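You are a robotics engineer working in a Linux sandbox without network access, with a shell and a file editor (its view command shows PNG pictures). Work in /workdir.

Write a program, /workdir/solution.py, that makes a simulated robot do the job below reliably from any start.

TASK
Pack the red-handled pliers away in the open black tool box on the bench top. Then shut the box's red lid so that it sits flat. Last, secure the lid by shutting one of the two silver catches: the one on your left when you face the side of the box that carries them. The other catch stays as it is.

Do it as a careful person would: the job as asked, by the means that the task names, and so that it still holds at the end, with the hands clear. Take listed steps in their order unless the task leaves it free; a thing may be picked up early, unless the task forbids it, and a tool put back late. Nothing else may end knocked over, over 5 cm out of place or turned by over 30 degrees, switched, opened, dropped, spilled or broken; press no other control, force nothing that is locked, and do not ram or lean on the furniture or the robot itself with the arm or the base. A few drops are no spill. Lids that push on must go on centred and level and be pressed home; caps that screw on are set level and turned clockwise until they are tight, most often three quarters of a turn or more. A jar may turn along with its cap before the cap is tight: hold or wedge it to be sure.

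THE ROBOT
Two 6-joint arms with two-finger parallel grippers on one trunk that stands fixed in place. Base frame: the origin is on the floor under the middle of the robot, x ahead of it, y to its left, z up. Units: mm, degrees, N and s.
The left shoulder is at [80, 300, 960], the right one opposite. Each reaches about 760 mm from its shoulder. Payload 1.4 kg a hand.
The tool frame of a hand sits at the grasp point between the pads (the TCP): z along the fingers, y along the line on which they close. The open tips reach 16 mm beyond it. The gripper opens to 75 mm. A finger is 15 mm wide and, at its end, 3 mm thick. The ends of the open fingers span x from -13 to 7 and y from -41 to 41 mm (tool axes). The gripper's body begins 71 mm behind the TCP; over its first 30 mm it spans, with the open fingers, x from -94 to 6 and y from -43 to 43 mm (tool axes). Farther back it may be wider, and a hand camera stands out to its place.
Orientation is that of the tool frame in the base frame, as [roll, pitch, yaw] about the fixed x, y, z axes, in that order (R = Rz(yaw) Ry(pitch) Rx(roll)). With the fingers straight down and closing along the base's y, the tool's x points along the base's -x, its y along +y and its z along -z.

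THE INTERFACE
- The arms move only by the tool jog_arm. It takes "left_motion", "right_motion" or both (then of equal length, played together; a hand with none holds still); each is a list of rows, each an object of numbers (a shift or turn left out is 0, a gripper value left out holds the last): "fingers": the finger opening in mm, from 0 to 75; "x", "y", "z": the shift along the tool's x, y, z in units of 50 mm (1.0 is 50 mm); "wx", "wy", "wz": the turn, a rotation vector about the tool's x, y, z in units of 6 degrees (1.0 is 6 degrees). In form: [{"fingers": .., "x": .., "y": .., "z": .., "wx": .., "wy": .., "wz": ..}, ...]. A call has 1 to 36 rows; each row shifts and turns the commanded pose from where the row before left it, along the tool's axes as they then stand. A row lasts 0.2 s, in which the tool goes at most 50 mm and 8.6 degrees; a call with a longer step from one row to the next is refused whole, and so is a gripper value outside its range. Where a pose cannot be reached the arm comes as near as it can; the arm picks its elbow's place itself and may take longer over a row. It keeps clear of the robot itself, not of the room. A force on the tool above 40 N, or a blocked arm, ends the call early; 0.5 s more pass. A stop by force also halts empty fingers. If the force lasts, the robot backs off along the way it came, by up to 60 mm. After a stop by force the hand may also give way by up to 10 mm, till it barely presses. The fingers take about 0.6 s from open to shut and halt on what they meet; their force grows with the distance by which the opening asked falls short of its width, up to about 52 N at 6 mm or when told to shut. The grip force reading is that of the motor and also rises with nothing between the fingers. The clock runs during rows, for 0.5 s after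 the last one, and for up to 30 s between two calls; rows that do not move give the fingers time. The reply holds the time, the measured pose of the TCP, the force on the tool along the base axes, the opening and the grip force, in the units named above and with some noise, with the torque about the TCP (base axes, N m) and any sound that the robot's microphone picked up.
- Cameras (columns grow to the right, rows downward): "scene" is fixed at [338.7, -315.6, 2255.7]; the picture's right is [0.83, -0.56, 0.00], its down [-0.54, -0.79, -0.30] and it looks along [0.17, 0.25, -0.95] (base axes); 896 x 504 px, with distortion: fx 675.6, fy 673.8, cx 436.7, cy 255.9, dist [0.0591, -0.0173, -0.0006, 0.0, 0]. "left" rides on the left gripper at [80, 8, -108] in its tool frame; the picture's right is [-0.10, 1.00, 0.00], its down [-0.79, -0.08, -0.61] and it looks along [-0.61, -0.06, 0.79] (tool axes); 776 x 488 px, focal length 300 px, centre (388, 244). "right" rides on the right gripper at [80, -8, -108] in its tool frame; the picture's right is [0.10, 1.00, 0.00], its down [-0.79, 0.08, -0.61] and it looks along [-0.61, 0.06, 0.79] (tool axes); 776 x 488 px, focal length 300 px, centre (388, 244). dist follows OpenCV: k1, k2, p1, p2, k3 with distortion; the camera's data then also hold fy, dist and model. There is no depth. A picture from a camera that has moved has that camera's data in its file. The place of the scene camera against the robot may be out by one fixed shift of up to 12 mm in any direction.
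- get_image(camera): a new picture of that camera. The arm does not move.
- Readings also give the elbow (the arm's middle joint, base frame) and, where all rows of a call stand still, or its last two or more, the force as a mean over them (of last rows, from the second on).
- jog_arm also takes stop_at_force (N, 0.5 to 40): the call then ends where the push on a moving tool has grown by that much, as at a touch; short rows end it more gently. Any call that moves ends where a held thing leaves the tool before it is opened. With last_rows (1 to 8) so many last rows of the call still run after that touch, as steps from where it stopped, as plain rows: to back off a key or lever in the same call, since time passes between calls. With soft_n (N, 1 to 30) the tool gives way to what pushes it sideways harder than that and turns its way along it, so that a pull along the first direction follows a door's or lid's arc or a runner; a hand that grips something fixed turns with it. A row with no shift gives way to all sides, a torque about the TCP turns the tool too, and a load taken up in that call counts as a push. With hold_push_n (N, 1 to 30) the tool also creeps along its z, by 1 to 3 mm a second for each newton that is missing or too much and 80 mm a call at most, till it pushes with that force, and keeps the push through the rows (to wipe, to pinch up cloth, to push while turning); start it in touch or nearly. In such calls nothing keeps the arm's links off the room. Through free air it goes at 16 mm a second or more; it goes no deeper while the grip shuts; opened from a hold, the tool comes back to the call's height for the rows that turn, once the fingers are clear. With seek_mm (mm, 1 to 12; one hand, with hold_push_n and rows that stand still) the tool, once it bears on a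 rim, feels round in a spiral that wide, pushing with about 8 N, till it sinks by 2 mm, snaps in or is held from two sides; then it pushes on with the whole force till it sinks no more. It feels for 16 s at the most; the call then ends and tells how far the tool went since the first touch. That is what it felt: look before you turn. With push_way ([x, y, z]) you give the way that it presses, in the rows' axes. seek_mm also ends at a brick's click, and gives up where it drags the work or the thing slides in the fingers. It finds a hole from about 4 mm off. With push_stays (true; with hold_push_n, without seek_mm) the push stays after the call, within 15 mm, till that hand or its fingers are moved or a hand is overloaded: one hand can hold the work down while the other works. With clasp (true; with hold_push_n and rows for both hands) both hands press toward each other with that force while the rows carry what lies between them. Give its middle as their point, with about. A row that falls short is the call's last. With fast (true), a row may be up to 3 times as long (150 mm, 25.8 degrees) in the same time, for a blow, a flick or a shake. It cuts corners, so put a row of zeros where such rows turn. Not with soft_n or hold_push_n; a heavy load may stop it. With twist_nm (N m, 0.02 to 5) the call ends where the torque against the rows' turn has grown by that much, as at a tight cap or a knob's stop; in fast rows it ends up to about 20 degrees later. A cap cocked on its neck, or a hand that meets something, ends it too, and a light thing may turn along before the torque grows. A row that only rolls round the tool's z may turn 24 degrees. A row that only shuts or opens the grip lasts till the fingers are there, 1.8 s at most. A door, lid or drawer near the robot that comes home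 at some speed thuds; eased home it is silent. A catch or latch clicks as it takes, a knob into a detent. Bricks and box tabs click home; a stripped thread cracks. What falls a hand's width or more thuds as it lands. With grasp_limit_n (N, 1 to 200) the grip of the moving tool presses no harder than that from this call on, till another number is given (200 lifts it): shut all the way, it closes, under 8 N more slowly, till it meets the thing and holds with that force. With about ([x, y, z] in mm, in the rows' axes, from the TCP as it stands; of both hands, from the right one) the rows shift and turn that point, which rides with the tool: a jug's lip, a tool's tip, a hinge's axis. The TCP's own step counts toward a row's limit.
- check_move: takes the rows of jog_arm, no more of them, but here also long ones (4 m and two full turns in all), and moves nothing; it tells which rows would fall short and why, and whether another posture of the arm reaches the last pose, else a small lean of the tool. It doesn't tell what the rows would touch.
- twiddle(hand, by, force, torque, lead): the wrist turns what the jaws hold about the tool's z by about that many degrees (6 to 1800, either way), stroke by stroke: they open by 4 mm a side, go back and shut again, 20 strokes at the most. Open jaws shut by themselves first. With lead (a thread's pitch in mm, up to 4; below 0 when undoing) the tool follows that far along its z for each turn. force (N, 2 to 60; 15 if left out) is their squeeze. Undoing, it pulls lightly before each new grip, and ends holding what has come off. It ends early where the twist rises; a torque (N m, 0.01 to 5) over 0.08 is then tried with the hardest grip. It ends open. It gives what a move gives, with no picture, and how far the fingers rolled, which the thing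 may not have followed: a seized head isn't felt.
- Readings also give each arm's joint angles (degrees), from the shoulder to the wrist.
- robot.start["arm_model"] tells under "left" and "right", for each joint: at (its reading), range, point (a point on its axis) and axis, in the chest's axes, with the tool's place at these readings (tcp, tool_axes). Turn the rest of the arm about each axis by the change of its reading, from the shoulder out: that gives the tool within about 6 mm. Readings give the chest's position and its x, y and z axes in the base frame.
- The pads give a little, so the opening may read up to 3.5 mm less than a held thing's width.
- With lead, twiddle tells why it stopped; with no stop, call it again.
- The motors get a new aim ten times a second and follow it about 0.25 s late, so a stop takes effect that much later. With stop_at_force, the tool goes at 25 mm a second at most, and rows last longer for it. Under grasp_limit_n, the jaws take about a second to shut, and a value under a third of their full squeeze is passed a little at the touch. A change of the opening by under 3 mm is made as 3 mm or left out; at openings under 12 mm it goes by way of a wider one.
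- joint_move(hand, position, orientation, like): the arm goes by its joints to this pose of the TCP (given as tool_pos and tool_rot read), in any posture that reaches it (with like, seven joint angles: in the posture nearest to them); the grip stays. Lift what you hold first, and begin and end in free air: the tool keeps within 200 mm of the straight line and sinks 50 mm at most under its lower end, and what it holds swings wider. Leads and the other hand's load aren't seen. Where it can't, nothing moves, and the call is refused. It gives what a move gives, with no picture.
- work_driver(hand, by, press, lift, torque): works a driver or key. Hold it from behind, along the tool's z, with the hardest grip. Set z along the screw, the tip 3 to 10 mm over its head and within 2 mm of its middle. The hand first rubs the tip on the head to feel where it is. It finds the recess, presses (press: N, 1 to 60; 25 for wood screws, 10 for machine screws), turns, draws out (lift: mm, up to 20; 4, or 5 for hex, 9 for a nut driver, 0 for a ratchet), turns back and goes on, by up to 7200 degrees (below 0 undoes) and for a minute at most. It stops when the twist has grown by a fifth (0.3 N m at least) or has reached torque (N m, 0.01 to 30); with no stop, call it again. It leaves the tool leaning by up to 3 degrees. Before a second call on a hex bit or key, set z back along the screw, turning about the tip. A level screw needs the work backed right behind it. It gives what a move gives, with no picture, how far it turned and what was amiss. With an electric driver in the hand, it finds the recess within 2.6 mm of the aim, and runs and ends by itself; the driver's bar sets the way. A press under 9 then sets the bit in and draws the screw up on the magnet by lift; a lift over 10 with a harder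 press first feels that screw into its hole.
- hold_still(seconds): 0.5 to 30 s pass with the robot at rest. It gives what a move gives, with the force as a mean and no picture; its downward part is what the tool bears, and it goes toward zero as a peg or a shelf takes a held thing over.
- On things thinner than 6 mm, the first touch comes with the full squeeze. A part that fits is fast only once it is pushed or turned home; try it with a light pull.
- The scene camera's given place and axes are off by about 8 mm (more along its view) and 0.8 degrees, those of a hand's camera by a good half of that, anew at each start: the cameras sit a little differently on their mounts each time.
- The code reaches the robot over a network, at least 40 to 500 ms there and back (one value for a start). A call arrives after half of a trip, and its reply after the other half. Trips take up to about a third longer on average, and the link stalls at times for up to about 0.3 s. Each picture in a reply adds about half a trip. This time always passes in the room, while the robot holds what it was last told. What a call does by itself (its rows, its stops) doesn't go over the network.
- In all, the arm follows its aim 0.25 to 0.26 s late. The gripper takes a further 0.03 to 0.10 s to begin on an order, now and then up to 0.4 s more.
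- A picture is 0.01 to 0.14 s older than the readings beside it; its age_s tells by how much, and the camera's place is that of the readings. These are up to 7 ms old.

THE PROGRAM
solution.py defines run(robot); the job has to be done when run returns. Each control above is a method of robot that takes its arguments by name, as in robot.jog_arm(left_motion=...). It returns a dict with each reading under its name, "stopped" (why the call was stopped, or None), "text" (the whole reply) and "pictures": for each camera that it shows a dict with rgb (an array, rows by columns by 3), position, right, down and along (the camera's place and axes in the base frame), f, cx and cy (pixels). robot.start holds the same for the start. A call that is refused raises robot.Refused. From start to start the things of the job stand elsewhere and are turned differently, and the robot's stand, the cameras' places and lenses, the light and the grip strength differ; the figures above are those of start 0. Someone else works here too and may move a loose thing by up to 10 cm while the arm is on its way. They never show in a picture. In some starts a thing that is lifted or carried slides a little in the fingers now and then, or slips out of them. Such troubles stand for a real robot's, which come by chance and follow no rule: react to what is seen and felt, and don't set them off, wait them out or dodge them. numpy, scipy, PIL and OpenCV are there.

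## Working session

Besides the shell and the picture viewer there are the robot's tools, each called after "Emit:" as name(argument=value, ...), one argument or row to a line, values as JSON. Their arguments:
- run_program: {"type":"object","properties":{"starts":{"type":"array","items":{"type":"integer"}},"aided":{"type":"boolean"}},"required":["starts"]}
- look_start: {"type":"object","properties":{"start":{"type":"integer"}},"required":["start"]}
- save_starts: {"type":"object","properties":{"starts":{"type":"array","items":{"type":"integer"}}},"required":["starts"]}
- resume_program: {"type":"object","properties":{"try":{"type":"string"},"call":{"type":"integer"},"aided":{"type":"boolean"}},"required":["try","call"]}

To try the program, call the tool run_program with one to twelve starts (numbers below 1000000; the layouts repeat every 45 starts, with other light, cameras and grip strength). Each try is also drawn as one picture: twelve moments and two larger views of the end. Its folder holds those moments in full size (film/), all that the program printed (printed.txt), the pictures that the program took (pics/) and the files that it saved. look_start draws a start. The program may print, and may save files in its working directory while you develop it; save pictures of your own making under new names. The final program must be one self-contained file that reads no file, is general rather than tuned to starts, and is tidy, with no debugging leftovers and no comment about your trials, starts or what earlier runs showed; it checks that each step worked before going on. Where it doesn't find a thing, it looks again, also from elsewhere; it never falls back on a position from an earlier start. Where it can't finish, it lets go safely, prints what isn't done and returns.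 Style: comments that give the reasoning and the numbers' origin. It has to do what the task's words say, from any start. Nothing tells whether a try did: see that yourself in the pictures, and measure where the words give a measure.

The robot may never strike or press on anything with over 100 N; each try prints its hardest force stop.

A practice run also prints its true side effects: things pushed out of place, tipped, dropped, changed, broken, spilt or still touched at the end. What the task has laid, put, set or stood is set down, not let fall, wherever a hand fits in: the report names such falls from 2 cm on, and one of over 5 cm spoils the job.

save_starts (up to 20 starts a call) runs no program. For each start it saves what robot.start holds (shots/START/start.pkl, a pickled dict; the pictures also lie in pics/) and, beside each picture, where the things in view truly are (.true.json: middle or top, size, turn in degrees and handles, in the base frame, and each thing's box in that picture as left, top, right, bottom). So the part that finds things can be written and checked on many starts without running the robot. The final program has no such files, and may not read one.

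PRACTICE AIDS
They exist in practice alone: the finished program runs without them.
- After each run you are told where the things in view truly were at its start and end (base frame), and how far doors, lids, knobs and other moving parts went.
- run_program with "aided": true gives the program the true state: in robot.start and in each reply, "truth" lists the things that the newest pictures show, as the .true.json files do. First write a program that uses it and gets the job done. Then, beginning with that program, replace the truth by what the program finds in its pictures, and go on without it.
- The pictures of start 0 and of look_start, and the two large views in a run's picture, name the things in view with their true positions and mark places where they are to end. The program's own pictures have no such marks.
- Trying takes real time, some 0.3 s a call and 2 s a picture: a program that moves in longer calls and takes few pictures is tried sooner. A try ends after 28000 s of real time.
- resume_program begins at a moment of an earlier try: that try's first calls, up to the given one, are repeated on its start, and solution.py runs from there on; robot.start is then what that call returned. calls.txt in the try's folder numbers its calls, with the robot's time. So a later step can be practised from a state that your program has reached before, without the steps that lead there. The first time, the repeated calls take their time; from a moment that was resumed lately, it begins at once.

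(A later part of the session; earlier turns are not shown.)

View /workdir/runs/083_start2052/film.png

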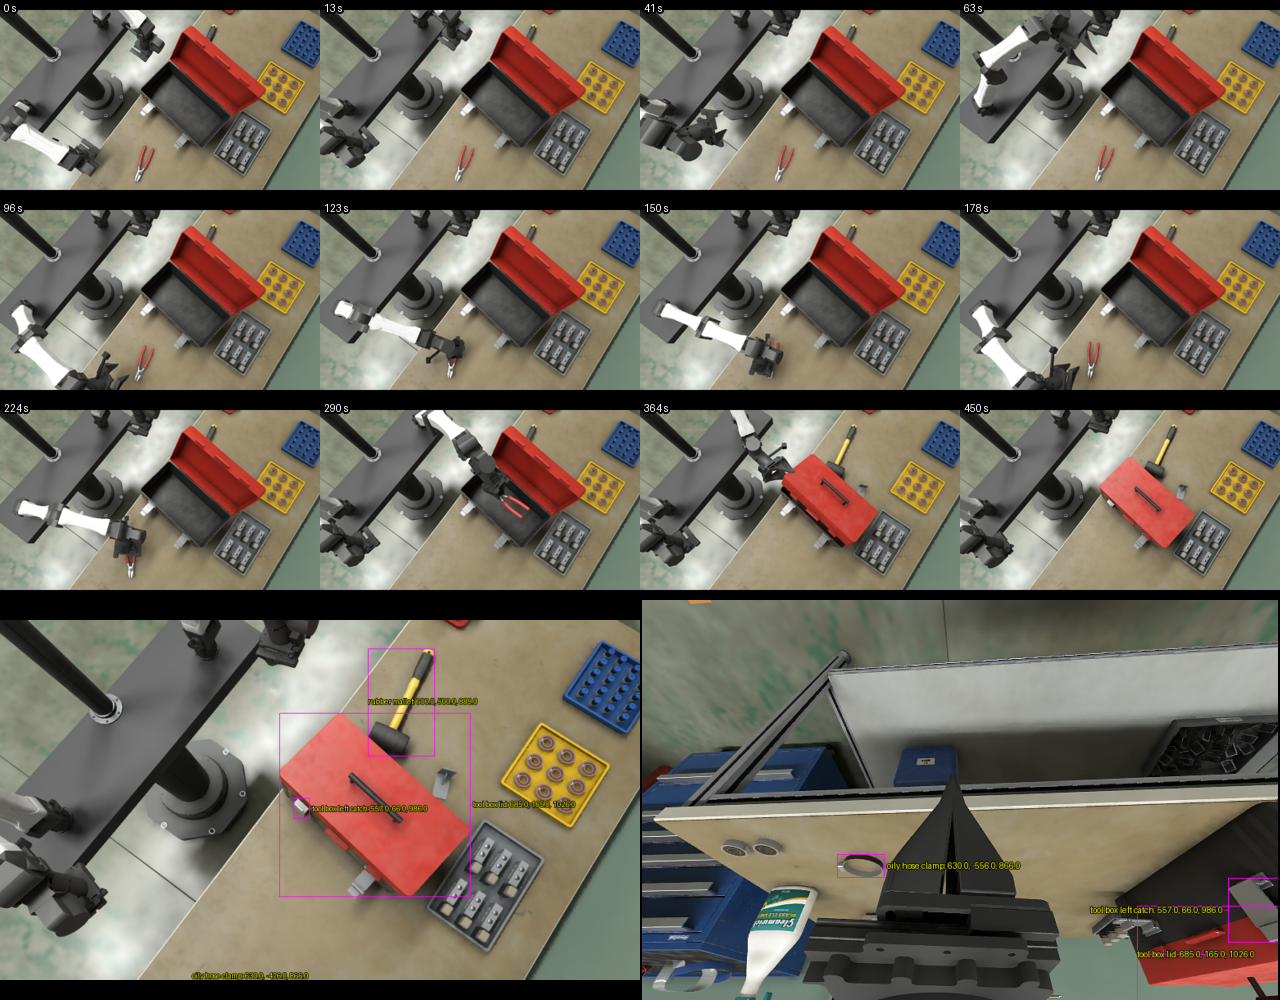

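```bash
cd /workdir && cat runs/083_start2052/calls.txt | cut -c1-220; wc -c runs/083_*/printed.txt; ls runs/083_start2052/pics | grep png | tr '\n' ' '
```

```text
1 0.3 s get_image
2 5.2 s jog_arm
3 7.5 s jog_arm
4 8.0 s get_image
5 10.9 s jog_arm
6 13.0 s jog_arm
7 16.7 s jog_arm
8 17.1 s get_image
9 20.8 s jog_arm
10 21.2 s get_image
11 27.2 s jog_arm
12 27.7 s get_image
13 34.9 s jog_arm
14 37.1 s jog_arm
15 40.7 s jog_arm
16 41.2 s get_image
17 47.1 s jog_arm
18 47.5 s get_image
19 52.1 s jog_arm
20 52.6 s get_image
21 57.4 s jog_arm
22 57.9 s get_image
23 62.6 s jog_arm
24 63.0 s get_image
25 71.5 s jog_arm
26 71.9 s get_image
27 88.7 s jog_arm
28 89.2 s get_image
29 95.6 s jog_arm
30 96.1 s get_image
31 100.9 s jog_arm
32 107.9 s jog_arm
33 109.8 s jog_arm
34 111.7 s jog_arm
35 114.4 s jog_arm
36 116.6 s jog_arm
37 120.3 s jog_arm
38 122.9 s jog_arm
39 125.2 s jog_arm
40 129.9 s jog_arm
41 130.4 s get_image
42 133.6 s jog_arm
43 141.0 s jog_arm
44 141.5 s get_image
45 147.2 s jog_arm
46 148.4 s joint_move
47 150.4 s jog_arm
48 151.6 s joint_move
49 153.6 s jog_arm
50 155.8 s jog_arm
51 157.5 s jog_arm
52 159.3 s jog_arm
53 161.1 s jog_arm
54 162.7 s jog_arm
55 163.9 s joint_move
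56 167.9 s jog_arm
57 168.3 s get_image
58 177.6 s jog_arm
59 178.0 s get_image
60 183.6 s jog_arm
61 188.7 s jog_arm
62 190.7 s jog_arm
63 193.3 s jog_arm
64 195.5 s jog_arm
65 198.1 s jog_arm
66 200.6 s jog_arm
67 203.1 s jog_arm
68 208.3 s jog_arm
69 208.8 s get_image
70 212.2 s jog_arm
71 216.4 s jog_arm
72 216.9 s get_image
73 219.3 s jog_arm
74 221.1 s jog_arm
75 223.9 s jog_arm
76 226.0 s jog_arm
77 227.7 s jog_arm
78 230.7 s jog_arm
79 233.8 s jog_arm
80 241.2 s jog_arm
81 242.4 s joint_move
82 247.6 s jog_arm
83 248.0 s get_image
84 250.3 s get_image
85 256.6 s jog_arm
86 257.0 s get_image
87 259.8 s jog_arm
88 261.6 s jog_arm
89 264.1 s jog_arm
90 266.0 s jog_arm
91 268.4 s jog_arm
92 270.6 s jog_arm
93 272.9 s jog_arm
94 275.8 s jog_arm
95 281.9 s jog_arm
96 289.8 s jog_arm
97 290.2 s get_image
98 291.9 s get_image
99 294.2 s jog_arm
100 296.1 s jog_arm
101 298.8 s jog_arm
102 301.4 s jog_arm
103 303.9 s jog_arm
104 306.5 s jog_arm
105 309.1 s jog_arm
106 311.3 s jog_arm
107 313.8 s jog_arm
108 315.4 s jog_arm
109 317.4 s jog_arm
110 319.8 s jog_arm
111 326.4 s jog_arm
112 331.4 s jog_arm
113 331.9 s get_image
114 339.1 s jog_arm
115 339.6 s get_image
116 340.7 s get_image
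117 344.7 s jog_arm
118 348.9 s jog_arm
119 349.2 s get_image
120 351.7 s jog_arm
121 353.4 s jog_arm
122 355.8 s jog_arm
123 358.7 s jog_arm
124 364.4 s jog_arm
125 366.8 s jog_arm
126 370.6 s jog_arm
127 373.6 s jog_arm
128 379.5 s jog_arm
129 387.3 s jog_arm
130 387.7 s get_image
131 388.6 s get_image
132 392.4 s jog_arm
133 396.4 s jog_arm
134 396.8 s get_image
135 399.5 s jog_arm
136 401.8 s jog_arm
137 405.0 s jog_arm
138 409.2 s jog_arm
139 409.6 s get_image
140 412.9 s jog_arm
141 417.1 s jog_arm
142 419.4 s jog_arm
143 421.6 s jog_arm
144 424.8 s jog_arm
145 426.7 s jog_arm
146 430.4 s jog_arm
147 432.1 s jog_arm
148 434.9 s jog_arm
149 436.9 s jog_arm
150 439.7 s jog_arm
151 444.6 s jog_arm
152 449.5 s jog_arm
0 runs/083_start2050/printed.txt
0 runs/083_start2052/printed.txt
0 runs/083_start2053/printed.txt
0 runs/083_start2054/printed.txt
0 runs/083_start2056/printed.txt
0 runs/083_start2057/printed.txt
0 runs/083_start2058/printed.txt
0 runs/083_start2060/printed.txt
0 runs/083_start2061/printed.txt
0 runs/083_start2062/printed.txt
0 runs/083_start2063/printed.txt
0 runs/083_start2064/printed.txt
0 total
000_left.png 000_right.png 000_scene.png 001_scene.png 005_scene.png 010_left.png 013_left.png 016_left.png 022_right.png 025_right.png 028_right.png 031_right.png 034_right.png 037_right.png 040_scene.png 043_right.png 059_right.png 063_right.png 079_scene.png 082_right.png 094_right.png 098_right.png 111_right.png 112_left.png 115_left.png 128_left.png 129_left.png 146_left.png 148_left.png 149_left.png 153_left.png 166_left.png 167_left.png 170_left.png 176_right.png 
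```

```bash
cd /workdir && sed -n 480,980p solution.py
```

```text
    """An outline fitted to a picture.

    place(d) gives the thing's pose in the camera's frame for so many parameters d, each
    expected to be 0 give or take 1; bend(d, points) gives its shape. The result is d, what the edges
    alone tell about it (information), and how many of the outline's visible points found an edge."""

    def __init__(self, view, outline, place, bend, count, width, screens):
        self.view, self.outline, self.place, self.bend, self.screens = view, outline, place, bend, screens
        self.d = np.zeros(count)
        self.information, self.found, self.share, self.seen = np.zeros((count, count)), 0, 0.0, 0
        if self.search(width):
            self.refine()

    @property
    def quality(self):
        return self.found * self.share

    def visible(self):
        pose = self.place(self.d)
        points, out, kind = self.outline(inverse(pose)[:3, 3])
        local = carry(pose, self.bend(self.d, points))
        keep = (local[:, 2] > 30) & self.view.shows(self.view.pixels(local))
        for block in self.screens:
            keep &= ~behind(self.view.pose[:3, 3], carry(self.view.pose, local), *block)
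        return points[keep], out[keep], kind[keep]

    def search(self, width):
        """Coarse: the most contrast between so many mm inside the outline and as far outside."""
        points, out, kind = self.visible()
        if len(points) < 12:
            return False
        scale = self.view.focal[0] / np.median(carry(self.place(self.d), points)[:, 2])

        def best(width, centre, extent):
            maps = np.stack([cv2.GaussianBlur(m, (0, 0), np.clip(0.6 * width * scale, 1, 9)) for m in self.view.maps])

            def contrast(d):
                poses, bent = self.place(d), self.bend(d, points)
                inner, outer = (self.view.pixels(carry(poses, bent + s * width * out)) for s in (-1, 1))
                step = np.clip(sample(maps, kind, inner) - sample(maps, kind, outer), -0.3, 0.6)
                return (step * np.where(kind == RED, 1.5, 1)).sum(-1) - 0.3 * (d * d).sum(-1)

            return maximise(contrast, centre - extent, centre + extent, 200, 8)

        # A wide band finds the outline from farther off, but other things can mislead it.
        tries = best(width, self.d, 2.5), best(width, best(2.5 * width, self.d, 3)[0], 0.8)
        self.d = max(tries, key=lambda found: found[1])[0]
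        return True

    def refine(self):
        """Fine: robust least squares on the strongest edge across each point of the outline."""
        for span in (9, 6, 4, 3, 3, 2):
            points, out, kind = self.visible()
            if len(points) < 12:
                return

            def at(d, aside=0):
                return self.view.pixels(carry(self.place(d), self.bend(d, points) + aside))

            pixels = at(self.d)
            normal = unit(at(self.d, out) - pixels)
            offset, strength = self.edges(pixels, normal, kind, span)
            slope = slopes(lambda d: (at(d) * normal).sum(-1), self.d, 0.01)
            step = 0 * self.d
            for _ in range(6):      # neighbouring points err alike, so each counts as 2 pixels uncertain
                weight = (strength > 0.15) / (1 + ((offset - slope @ step) * 3 / span) ** 2) ** 2 / 4
                self.information = slope.T @ (slope * weight[:, None])
                step = np.linalg.solve(self.information + np.eye(len(step)), slope.T @ (weight * offset) - self.d)
            self.d = self.d + step
        hits = (strength > 0.15) & (np.abs(offset) < 1.6)
        self.found, self.seen, self.share = hits.sum(), len(hits), hits.mean()

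    def edges(self, pixels, normal, kind, span):
        offsets = np.arange(-span - 1, span + 1.1, 0.5)
        values = sample(self.view.maps, kind[:, None], pixels[:, None] + offsets[:, None] * normal[:, None])
        drop, offsets = values[:, :-4] - values[:, 4:], offsets[2:-2]
        i = np.clip((drop * (1 - 0.4 * (offsets / span) ** 2)).argmax(1), 1, len(offsets) - 2)
        a, b, c = (drop[np.arange(len(i)), i + k] for k in (-1, 0, 1))
        return offsets[i] + 0.5 * np.clip((c - a) / (2 * np.maximum(2 * b - a - c, 1e-6)), -1, 1), b


def red_patches(view):
    """The pixels of each visible red patch, the largest first."""
    red = (view.maps[RED] > 0.5) & (view.hidden == 0)
    _, labels, stats, _ = cv2.connectedComponentsWithStats(red.astype(np.uint8))
    order = 1 + np.argsort(-stats[1:, cv2.CC_STAT_AREA])
    return [np.argwhere(labels == k)[:, ::-1] for k in order[:12] if stats[k, cv2.CC_STAT_AREA] >= 25]


# ---------------------------------------------------------------- what the robot knows
# The fingertips lie up to 30 mm from where the motors read them, and the cameras are not quite where
# they are said to be. One Kalman filter therefore estimates, from every picture, the places of the
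# things together with the errors of the arms (joint offsets, a shifted shoulder) and of the cameras.

BOX, PLIERS, SCENE = slice(0, 3), slice(3, 6), slice(6, 12)
OFFSETS = {'left': slice(12, 18), 'right': slice(27, 33)}
SHOULDER = {'left': slice(18, 21), 'right': slice(33, 36)}
MOUNT = {'left': slice(21, 27), 'right': slice(36, 42)}
OFFSET_SPREAD = np.array([0.6, 0.5, 0.4, 2.2, 2.0, 2.2])    # adds up to the stated 2 to 6 degrees at the hand
SHOULDER_SPREAD = np.array([9, 4, 2])                       # measured with the hand cameras
MOUNT_SPREAD = np.array([4.5, 4.5, 7, 0.45, 0.45, 0.45])    # a good half of the scene camera's stated errors
SCENE_SPREAD = np.array([10, 10, 14, 0.7, 0.7, 0.7])
FRICTION = np.array([0.15, 0.42, 0.38, 0.42, 0.3, 0.27])    # a little under the degrees by which each joint trails


def lying(place, height):
    """The pose of a thing that lies at place = (x, y, yaw)."""
    place = np.asarray(place, float)
    return shift(place[..., 0], place[..., 1], height) @ turn('z', place[..., 2])


def box_pose(x):
    return lying(x[BOX], BENCH)


def tool_pose(hand, read_angles, x):
    return Arm(hand, x[SHOULDER[hand]]).tool(read_angles + x[OFFSETS[hand]])


class Belief:
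    def __init__(self, x, covariance):
        self.x, self.covariance = x, covariance

    def reset(self, part, value, spread):
        """A belief in which this part is known only so roughly, as after a thing was moved."""
        x, covariance = self.x.copy(), self.covariance.copy()
        x[part] = value
        covariance[part, :] = covariance[:, part] = 0
        covariance[part, part] = np.diag(np.square(spread))
        return Belief(x, covariance)

    def loosen(self, part, spread):
        """A belief in which this part may have drifted by so much."""
        covariance = self.covariance.copy()
        covariance[part, part] += np.diag(np.square(spread))
        return Belief(self.x, covariance)

    def observe(self, view, outline, relative, slack, width, screens=(), bend=lambda d, points: points):
        """Match an outline whose pose in the camera's frame is relative(x), give or take slack (mm, degrees).

        A seventh parameter is left to bend it. Returns the match and the belief that follows from it."""
        expected = relative(self.x)
        slope = slopes(lambda x: difference(expected, relative(x)), self.x)
        root = np.linalg.cholesky(slope @ self.covariance @ slope.T + np.diag(np.repeat(slack, 3) ** 2))
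        match = Match(view, outline, lambda d: expected @ displacement(d[..., :6] @ root.T), bend, 7, width, screens)
        gain = self.covariance @ slope.T @ np.linalg.inv(root).T
        learnt = np.eye(6) - np.linalg.inv(np.eye(7) + match.information)[:6, :6]
        return match, Belief(self.x + gain @ match.d[:6], self.covariance - gain @ learnt @ gain.T)


class Rig:
    """The robot, moved and read in true coordinates as far as the belief knows them."""

    def __init__(self, robot):
        self.robot, self.reading, self.clicked = robot, robot.start, False
        arm = np.r_[OFFSET_SPREAD, SHOULDER_SPREAD, MOUNT_SPREAD]
        self.belief = Belief(np.zeros(42), np.diag(np.r_[np.ones(6), SCENE_SPREAD, arm, arm] ** 2))
        self.mount = {hand: inverse(self.read_pose(hand)) @ given_pose(robot.start['pictures'][hand]) for hand in SIDE}
        self.command = {hand: self.read_angles(hand) for hand in SIDE}
        self.lag = {hand: np.zeros(6) for hand in SIDE}
        self.bias = {hand: np.zeros(6) for hand in SIDE}
        self.astray = {hand: False for hand in SIDE}
        self.load = {hand: None for hand in SIDE}   # the pliers' pose in the tool's frame, while it holds them

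    def read_pose(self, hand):
        pose = shift(*self.reading[hand + '_tool_pos'])
        pose[:3, :3] = Rotation.from_euler('xyz', self.reading[hand + '_tool_rot'], degrees=True).as_matrix()
        return pose

    def read_angles(self, hand):
        """From the tool's pose, which is read more finely than the joints are."""
        return Arm(hand).joints(self.read_pose(hand))

    def arm(self, hand):
        return Arm(hand, self.belief.x[SHOULDER[hand]])

    def angles(self, hand):
        return self.read_angles(hand) + self.belief.x[OFFSETS[hand]]

    def tool(self, hand):
        return self.arm(hand).tool(self.angles(hand))

    def camera(self, hand, x):
        """The hand camera's pose in the tool's frame, for the filter's state x."""
        return self.mount[hand] @ displacement(x[MOUNT[hand]])

    def distance(self, hand, tool):
        return length((self.tool(hand) - tool)[:3, 3])

    def opening(self, hand):
        return self.reading[hand + '_width']

    def holds(self, hand):
        return self.load[hand] is not None

    def picture(self, camera, hands=SIDE):
        """A new view with these hands' arms masked, and the camera's pose as a function of the filter's state."""
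        view = View(self.robot.get_image(camera=camera)['pictures'][camera])
        if camera == 'scene':
            def pose(x):
                return view.given @ displacement(x[SCENE])
        else:
            q = Arm(camera).joints(view.given @ inverse(self.mount[camera]))

            def pose(x):
                return tool_pose(camera, q, x) @ self.camera(camera, x)
        view.pose, view.pose_for = pose(self.belief.x), pose
        for hand in hands:
            parts = self.arm(hand).parts(self.angles(hand), self.opening(hand))
            for centres, radii in parts[:4] if hand == camera else parts:
                view.hide_balls(centres, radii, 6)
        if camera in SIDE:      # the fingers' square roots, which loom large so near the lens
            width = self.opening(camera) / 2 + 27
            view.hide(carry(self.tool(camera), corners((-40, -width, -72), (6, width, -62))), 6)
        return view

    def learn_mount(self, hand, views):
        """The fingers stand still in their camera's pictures, and stay dark where all else is bright at times."""
        view = View(self.robot.start['pictures'][hand])
        view.maps = np.min([view.maps] + [v.maps for v in views], 0)
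        match, belief = self.belief.observe(view, fingers_outline(self.opening(hand)),
                                            lambda x: inverse(self.camera(hand, x)), (0.4, 0.1), 2)
        if match.share > 0.8:
            self.belief = belief
        return match.share > 0.8

    def jog(self, motions, **options):
        """Play rows, given for each hand that moves; False if the robot stopped short."""
        return self.note(self.robot.jog_arm(**{hand + '_motion': rows for hand, rows in motions.items()}, **options))

    def note(self, reading):
        self.reading = reading
        self.clicked = self.clicked or 'click' in reading['text'].partition('heard:')[2]
        short = [hand for hand in SIDE if hand + ' hand out of reach' in reading['text']]
        for hand in SIDE:
            if self.opening(hand) < 9:      # the pliers are nowhere thinner than 13 mm, so they have slipped out
                self.load[hand] = None
            if reading['stopped'] or hand in short:
                self.lose_aim(hand)         # a stop leaves both aims where the tools have got to
        return not reading['stopped'] and not short

    def stopped_by_slip(self):
        return 'left the tool' in (self.reading['stopped'] or '')

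    def lose_aim(self, hand):
        self.command[hand], self.lag[hand], self.bias[hand] = self.read_angles(hand), np.zeros(6), np.zeros(6)
        self.astray[hand] = True

    def fix_aim(self, hand):
        """Rows are steps from the aim, which a stop leaves unknown by the joints' sag. A joint move sets it anew."""
        self.lose_aim(hand)
        command = self.command[hand] + Arm(hand).give(self.angles(hand), PLIERS_WEIGHT * self.holds(hand))
        pose = Arm(hand).tool(command)
        turned = Rotation.from_matrix(pose[:3, :3]).as_euler('xyz', degrees=True)
        with contextlib.suppress(self.robot.Refused):       # as at the very end of the arm's reach
            if self.note(self.robot.joint_move(hand=hand, position=pose[:3, 3].tolist(), orientation=turned.tolist(),
                                               like=list(self.reading[hand + '_joint angles']))):
                self.command[hand], self.astray[hand] = command, False

    def grip(self, hand, opening, force=200):
        # A row that does nothing but open the fingers under load turns the aim; one with the slightest shift does not.
        rows = [{'fingers': float(opening), 'z': 0.001}] + [{}] * 5 if opening else [{'fingers': 0.0}, {}, {}]
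        self.jog({hand: rows}, grasp_limit_n=force)
        return self.opening(hand)

    def aim(self, hand, commands, pace=30):
        """Lead the motors through these joint angles at so many mm a row; False if the robot stopped short."""
        commands = np.vstack([self.command[hand], np.clip(commands, JOINT_LOW, JOINT_HIGH)])
        fine = resample(commands, np.linspace(0, 1, 20 * len(commands)))
        poses = Arm(hand).tool(fine)
        steps = difference(poses[:-1], poses[1:])
        cost = np.maximum(length(steps[:, :3]) / pace, length(steps[:, 3:]) / min(7, pace / 3))     # in rows
        cost = np.r_[0, np.cumsum(cost + 1e-9)]
        count = int(cost[-1]) + 2
        marks = np.r_[0, np.linspace(0.4 / count, 1 - 0.4 / count, count), 1] * cost[-1]    # short first and last rows
        rows = rows_through(hand, resample(fine, np.interp(marks, cost, np.linspace(0, 1, len(fine))))) + [{}]
        drift = np.sqrt(cost[-1] * pace / 500)      # the errors change a little with the posture
        self.belief = self.belief.loosen(OFFSETS[hand], 0.1 * drift * OFFSET_SPREAD).loosen(SHOULDER[hand], [drift] * 3)
        for first in range(0, len(rows), 36):
            if not self.jog({hand: rows[first:first + 36]}):
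                return False
        self.command[hand] = commands[-1]
        return True

    def squeeze(self, forces):
        """Hands that already touch something push harder by these forces, and ease off again.

        It is all one call, so that the pushes rise and fall together and none outlasts it."""
        shares = np.r_[np.linspace(0, 1, 7), 1, np.linspace(1, 0, 7)][:, None]
        bends = {hand: Arm(hand).give(self.angles(hand), force) for hand, force in forces.items()}
        return self.jog({hand: rows_through(hand, self.command[hand] + shares * bend) for hand, bend in bends.items()})

    def follow(self, hand, path, pace=30, push=(0, 0, 0)):
        """Go through these true joint angles, leading each joint by its friction; push is a force (N) at each."""
        commands, last = [], self.angles(hand)
        for q, force in zip(path, np.broadcast_to(push + PLIERS_WEIGHT * self.holds(hand), (len(path), 3))):
            self.lag[hand] = np.clip(self.lag[hand] + 3 * (q - last), -FRICTION, FRICTION)
            lead = self.bias[hand] + self.lag[hand] + Arm(hand).give(q, force)
            commands.append(q - self.belief.x[OFFSETS[hand]] + lead)
            last = q
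        return self.aim(hand, commands, pace)

    def settle(self, hand, tool, tolerance=2.0):
        """In free air, work off what the soft joints are short of the place they were last sent to."""
        for _ in range(4):
            miss = tool[:3, 3] - self.tool(hand)[:3, 3]
            if not tolerance < length(miss) < 20:       # more than that is no sag, but a stop
                break
            # The elbow sticks and then jumps by a degree, so the other joints do most of it.
            slope = slopes(lambda q: Arm(hand).tool(q)[:3, 3], self.angles(hand))
            shares = slope.T * np.array([1, 1, 0.4, 3, 3, 0])[:, None]
            step = 0.9 * shares @ np.linalg.solve(slope @ shares + np.eye(3), miss)
            lag = np.clip(self.lag[hand] + 3 * step, -FRICTION, FRICTION)
            command = self.command[hand] + step + lag - self.lag[hand]
            self.bias[hand], self.lag[hand] = self.bias[hand] + step, lag
            self.aim(hand, [command], 8)

    def line(self, hand, tool, pace=10, push=(0, 0, 0)):
        """Straight to a pose."""
        here = self.tool(hand)
        poses = here @ displacement(np.linspace(0, 1, 9)[1:, None] * difference(here, tool))
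        return self.follow(hand, self.arm(hand).joints(poses), pace, push)

    def place(self, hand, tool, tolerance=2.0):
        """Straight to a pose in free air, and exactly."""
        for _ in range(2):
            self.line(hand, tool)
            self.settle(hand, tool, tolerance)
            if self.distance(hand, tool) < 20:
                return
            self.fix_aim(hand)
        raise Trouble('the %s hand does not get to its place' % hand)


def resample(points, shares):
    return np.stack([np.interp(shares, np.linspace(0, 1, len(points)), column) for column in points.T], -1)


def rows_through(hand, commands):
    poses = Arm(hand).tool(commands)
    steps = difference(poses[:-1], poses[1:]) / (50, 50, 50, 6, 6, 6)
    return [dict(zip(('x', 'y', 'z', 'wx', 'wy', 'wz'), step.tolist())) for step in steps]


# ---------------------------------------------------------------- finding the things

CELL = 4.0      # of a map of the bench within the right arm's reach, at the height of flat things
CELLS = np.array([[(x, y, BENCH + 6) for y in np.arange(-760, 200, CELL)] for x in np.arange(420, 920, CELL)])


def first_of_the_best(tries):
    """Of (match, belief) pairs that fit about equally well, the earliest, which assumes the least change."""
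    most = max(match.found for match, _ in tries)
    return next(pair for pair in tries if pair[0].found >= 0.92 * most)


class Sight(Rig):
    """Keeps track of the box, the pliers and what lies about them."""

    def __init__(self, robot):
        super().__init__(robot)
        self.lid, self.box_known = LID_OPEN, False
        self.spread, self.pliers_known = 0.0, False
        self.clutter = np.zeros(CELLS.shape[:2], bool)

    @property
    def box(self):
        return box_pose(self.belief.x)

    @property
    def pliers(self):
        return lying(self.belief.x[PLIERS], BENCH + PLIERS_HEIGHT)

    def box_blocks(self, wall=4):
        return (body_blocks(self.box, wall) + lid_block(self.box, self.lid) + lid_fittings(self.box, self.lid)
                + catch_block(self.box, LEFT_CATCH) + catch_block(self.box, RIGHT_CATCH))

    def look(self, camera):
        """Take a picture, and bring the belief up to date by the box's outline in it."""
        view = self.picture(camera)
        tries = [self.match_box(view, self.belief)] if self.box_known else []
        if not tries or (tries[0][0].seen > 60 and tries[0][0].share < 0.55):
            # Not where it was, or not seen yet. A place elsewhere has to fit clearly better.
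            tries += [self.match_box(view, self.belief.reset(BOX, place, (25, 25, 7)))
                      for place in self.box_guesses(view)]
        scores = [match.found * (1.3 if self.box_known and i == 0 else 1) for i, (match, _) in enumerate(tries)]
        view.has_box = False
        if tries:
            match, belief = tries[int(np.argmax(scores))]
            if match.found >= 25 and match.share >= 0.5:
                self.belief, self.box_known, view.has_box = belief, True, True
                view.pose = view.pose_for(belief.x)
        return view

    def box_stayed(self, hand):
        """A last look before the hand closes in. It refines the box's place; False if someone has moved the box."""
        ends = [(-200, 0, 0), (200, 0, 0)]
        before = carry(self.box, ends)
        if not self.look(hand).has_box:
            self.look('scene')
        return length(carry(self.box, ends) - before).max() < 20

    def match_box(self, view, belief, lid=None):
        return belief.observe(view, lambda eye: box_outline(eye, self.lid if lid is None else lid),
                              lambda x: inverse(view.pose_for(x)) @ box_pose(x), (1.0, 0.2), 5)

    def fit_lid(self, camera):
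        """Take a picture, and settle which of these angles the lid stands at: shut, ajar or open."""
        view = self.picture(camera)
        tries = [self.match_box(view, self.belief, lid) + (lid,) for lid in (0, 6, 12, LID_OPEN)]
        match, belief, lid = max(tries, key=lambda t: t[0].quality)
        if match.found < 40 or match.share < 0.55:
            return False
        self.belief, self.lid = belief, lid
        return True

    def box_guesses(self, view):
        """Places to try, from the large red patches: one of them is the lid."""
        lid_middle = carry(lid_frame(self.lid), [(0, 0, RIM + 35)])[0]
        for patch in red_patches(view)[:2]:
            x, y, _ = np.median(view.on_level(patch, BENCH + lid_middle[2]), 0)
            if len(patch) > 1500 and 400 < x < 1000 and abs(y) < 560:
                for yaw in range(-54, 55, 18):
                    yield (*((x, y) - carry(turn('z', yaw), [lid_middle])[0, :2]), yaw)

    def match_pliers(self, view, belief, pose, slack, spread):
        """As Belief.observe, for pliers at pose(x) that stand open by about so much; the match tells by how much."""
        match, belief = belief.observe(view, pliers_outline, lambda x: inverse(view.pose_for(x)) @ pose(x), slack, 3,
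                                       self.box_blocks(), lambda d, points: spread_out(points, spread + 5 * d[..., 6]))
        match.spread = max(0.0, spread + 5 * match.d[6])
        match.good = match.found >= 35 and match.share > 0.62
        return match, belief

    def pliers_guesses(self, view, height, inside):
        """Places and spreads to try, from each red patch that may be a handle."""
        lid = (self.box @ lid_frame(self.lid), (-212, -125, RIM - 12), (212, 116, LID_TOP + 12))
        for patch in red_patches(view):
            spots = view.on_level(patch, height)
            spots = spots[~behind(view.pose[:3, 3], spots, *lid)]
            if len(spots) < 0.7 * len(patch):
                continue
            x, y, _ = middle = (np.percentile(spots, 5, 0) + np.percentile(spots, 95, 0)) / 2
            in_box = block_distance(middle[None], *solid_box(self.box)[0])[0] < 0
            if in_box == inside and 440 < x < 950 and -750 < y < 450:
                # Its long axis gives that handle's direction, but not its sign, nor which handle it is.
                axis = np.linalg.eigh(np.cov(spots[:, :2].T))[1][:, 1]
                guesses = []
                for flip, side, spread in itertools.product((0, 180), (-1, 1), (0, 24)):
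                    yaw = np.degrees(np.arctan2(axis[1], axis[0])) + flip + side * (spread / 2 + 3)
                    handle = spread_out(np.array([(-35, 19 * side, 0)]), spread)
                    guesses.append(((*carry(lying((x, y, yaw), 0), -handle)[0, :2], yaw), spread))
                yield guesses

    def find_pliers(self, view, inside=False):
        """Search a view for the pliers, lying on the bench or else inside the box."""
        height = BENCH + PLIERS_HEIGHT + inside * BOX_FLOOR

        def attempt(belief, spread):
            return self.match_pliers(view, belief, lambda x: lying(x[PLIERS], height), (1.0, 0.5), spread)

        tries = []
        if self.pliers_known and not inside:
            tries.append(attempt(self.belief.loosen(PLIERS, (4, 4, 2)), self.spread))
            match = tries[0][0]     # where they are expected, less will do: from close by only part of them shows
            match.good = match.found >= 25 and match.share > 0.5
        for guesses in itertools.islice(self.pliers_guesses(view, height, inside), 4):
            if any(match.good and match.share > 0.8 for match, _ in tries):
                break
            tries += [attempt(self.belief.reset(PLIERS, place, (12, 12, 6)), spread) for place, spread in guesses]
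        tries = [(match, belief) for match, belief in tries if match.good]
        if tries:
            match, self.belief = first_of_the_best(tries)
            self.spread, self.pliers_known = match.spread, True
            view.pose = view.pose_for(self.belief.x)
            self.note_clutter(view)
        return bool(tries)

    def note_clutter(self, view):
        """Map the sharp edges on the bench: those of other things, and its own. Stains and shadows are softer."""
        light, square = np.log(view.rgb + 15), np.ones((5, 5), np.uint8)
        sharp = (cv2.dilate(light, square) - cv2.erode(light, square)).max(-1) > 0.24
        hidden = cv2.dilate(view.hidden, square, iterations=10) > 0
        eye, points = view.pose[:3, 3], CELLS.reshape(-1, 3)
        pixels = view.project(points)
        seen = view.shows(pixels) & (sample(hidden[None], 0, pixels.round()) == 0) & (unit(eye - points)[:, 2] > 0.6)
        for frame, low, high in self.box_blocks() + solid_box(self.box):
            seen &= ~behind(eye, points, frame, np.subtract(low, 15), np.add(high, 15))
        self.clutter.flat[seen] = sample(sharp[None], 0, pixels[seen].round())
        self.clutter.flat[length(points[:, None] - pliers_balls(self.pliers, self.spread)[0]).min(1) < 22] = False

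    def free_room(self, points):
        """How far these points are, over the bench, from anything on that map. Hollows under 80 mm count as full."""
        near = ndimage.distance_transform_edt(np.pad(~self.clutter, 1)) * CELL <= 40
        room = 40 - ndimage.distance_transform_edt(near) * CELL
        cells = 1 + np.moveaxis(points - CELLS[0, 0], -1, 0)[:2] / CELL
        return ndimage.map_coordinates(room, cells, order=1, mode='nearest')


# ---------------------------------------------------------------- moving about

def pointing(place, heading, tilt, roll=0.0):
```

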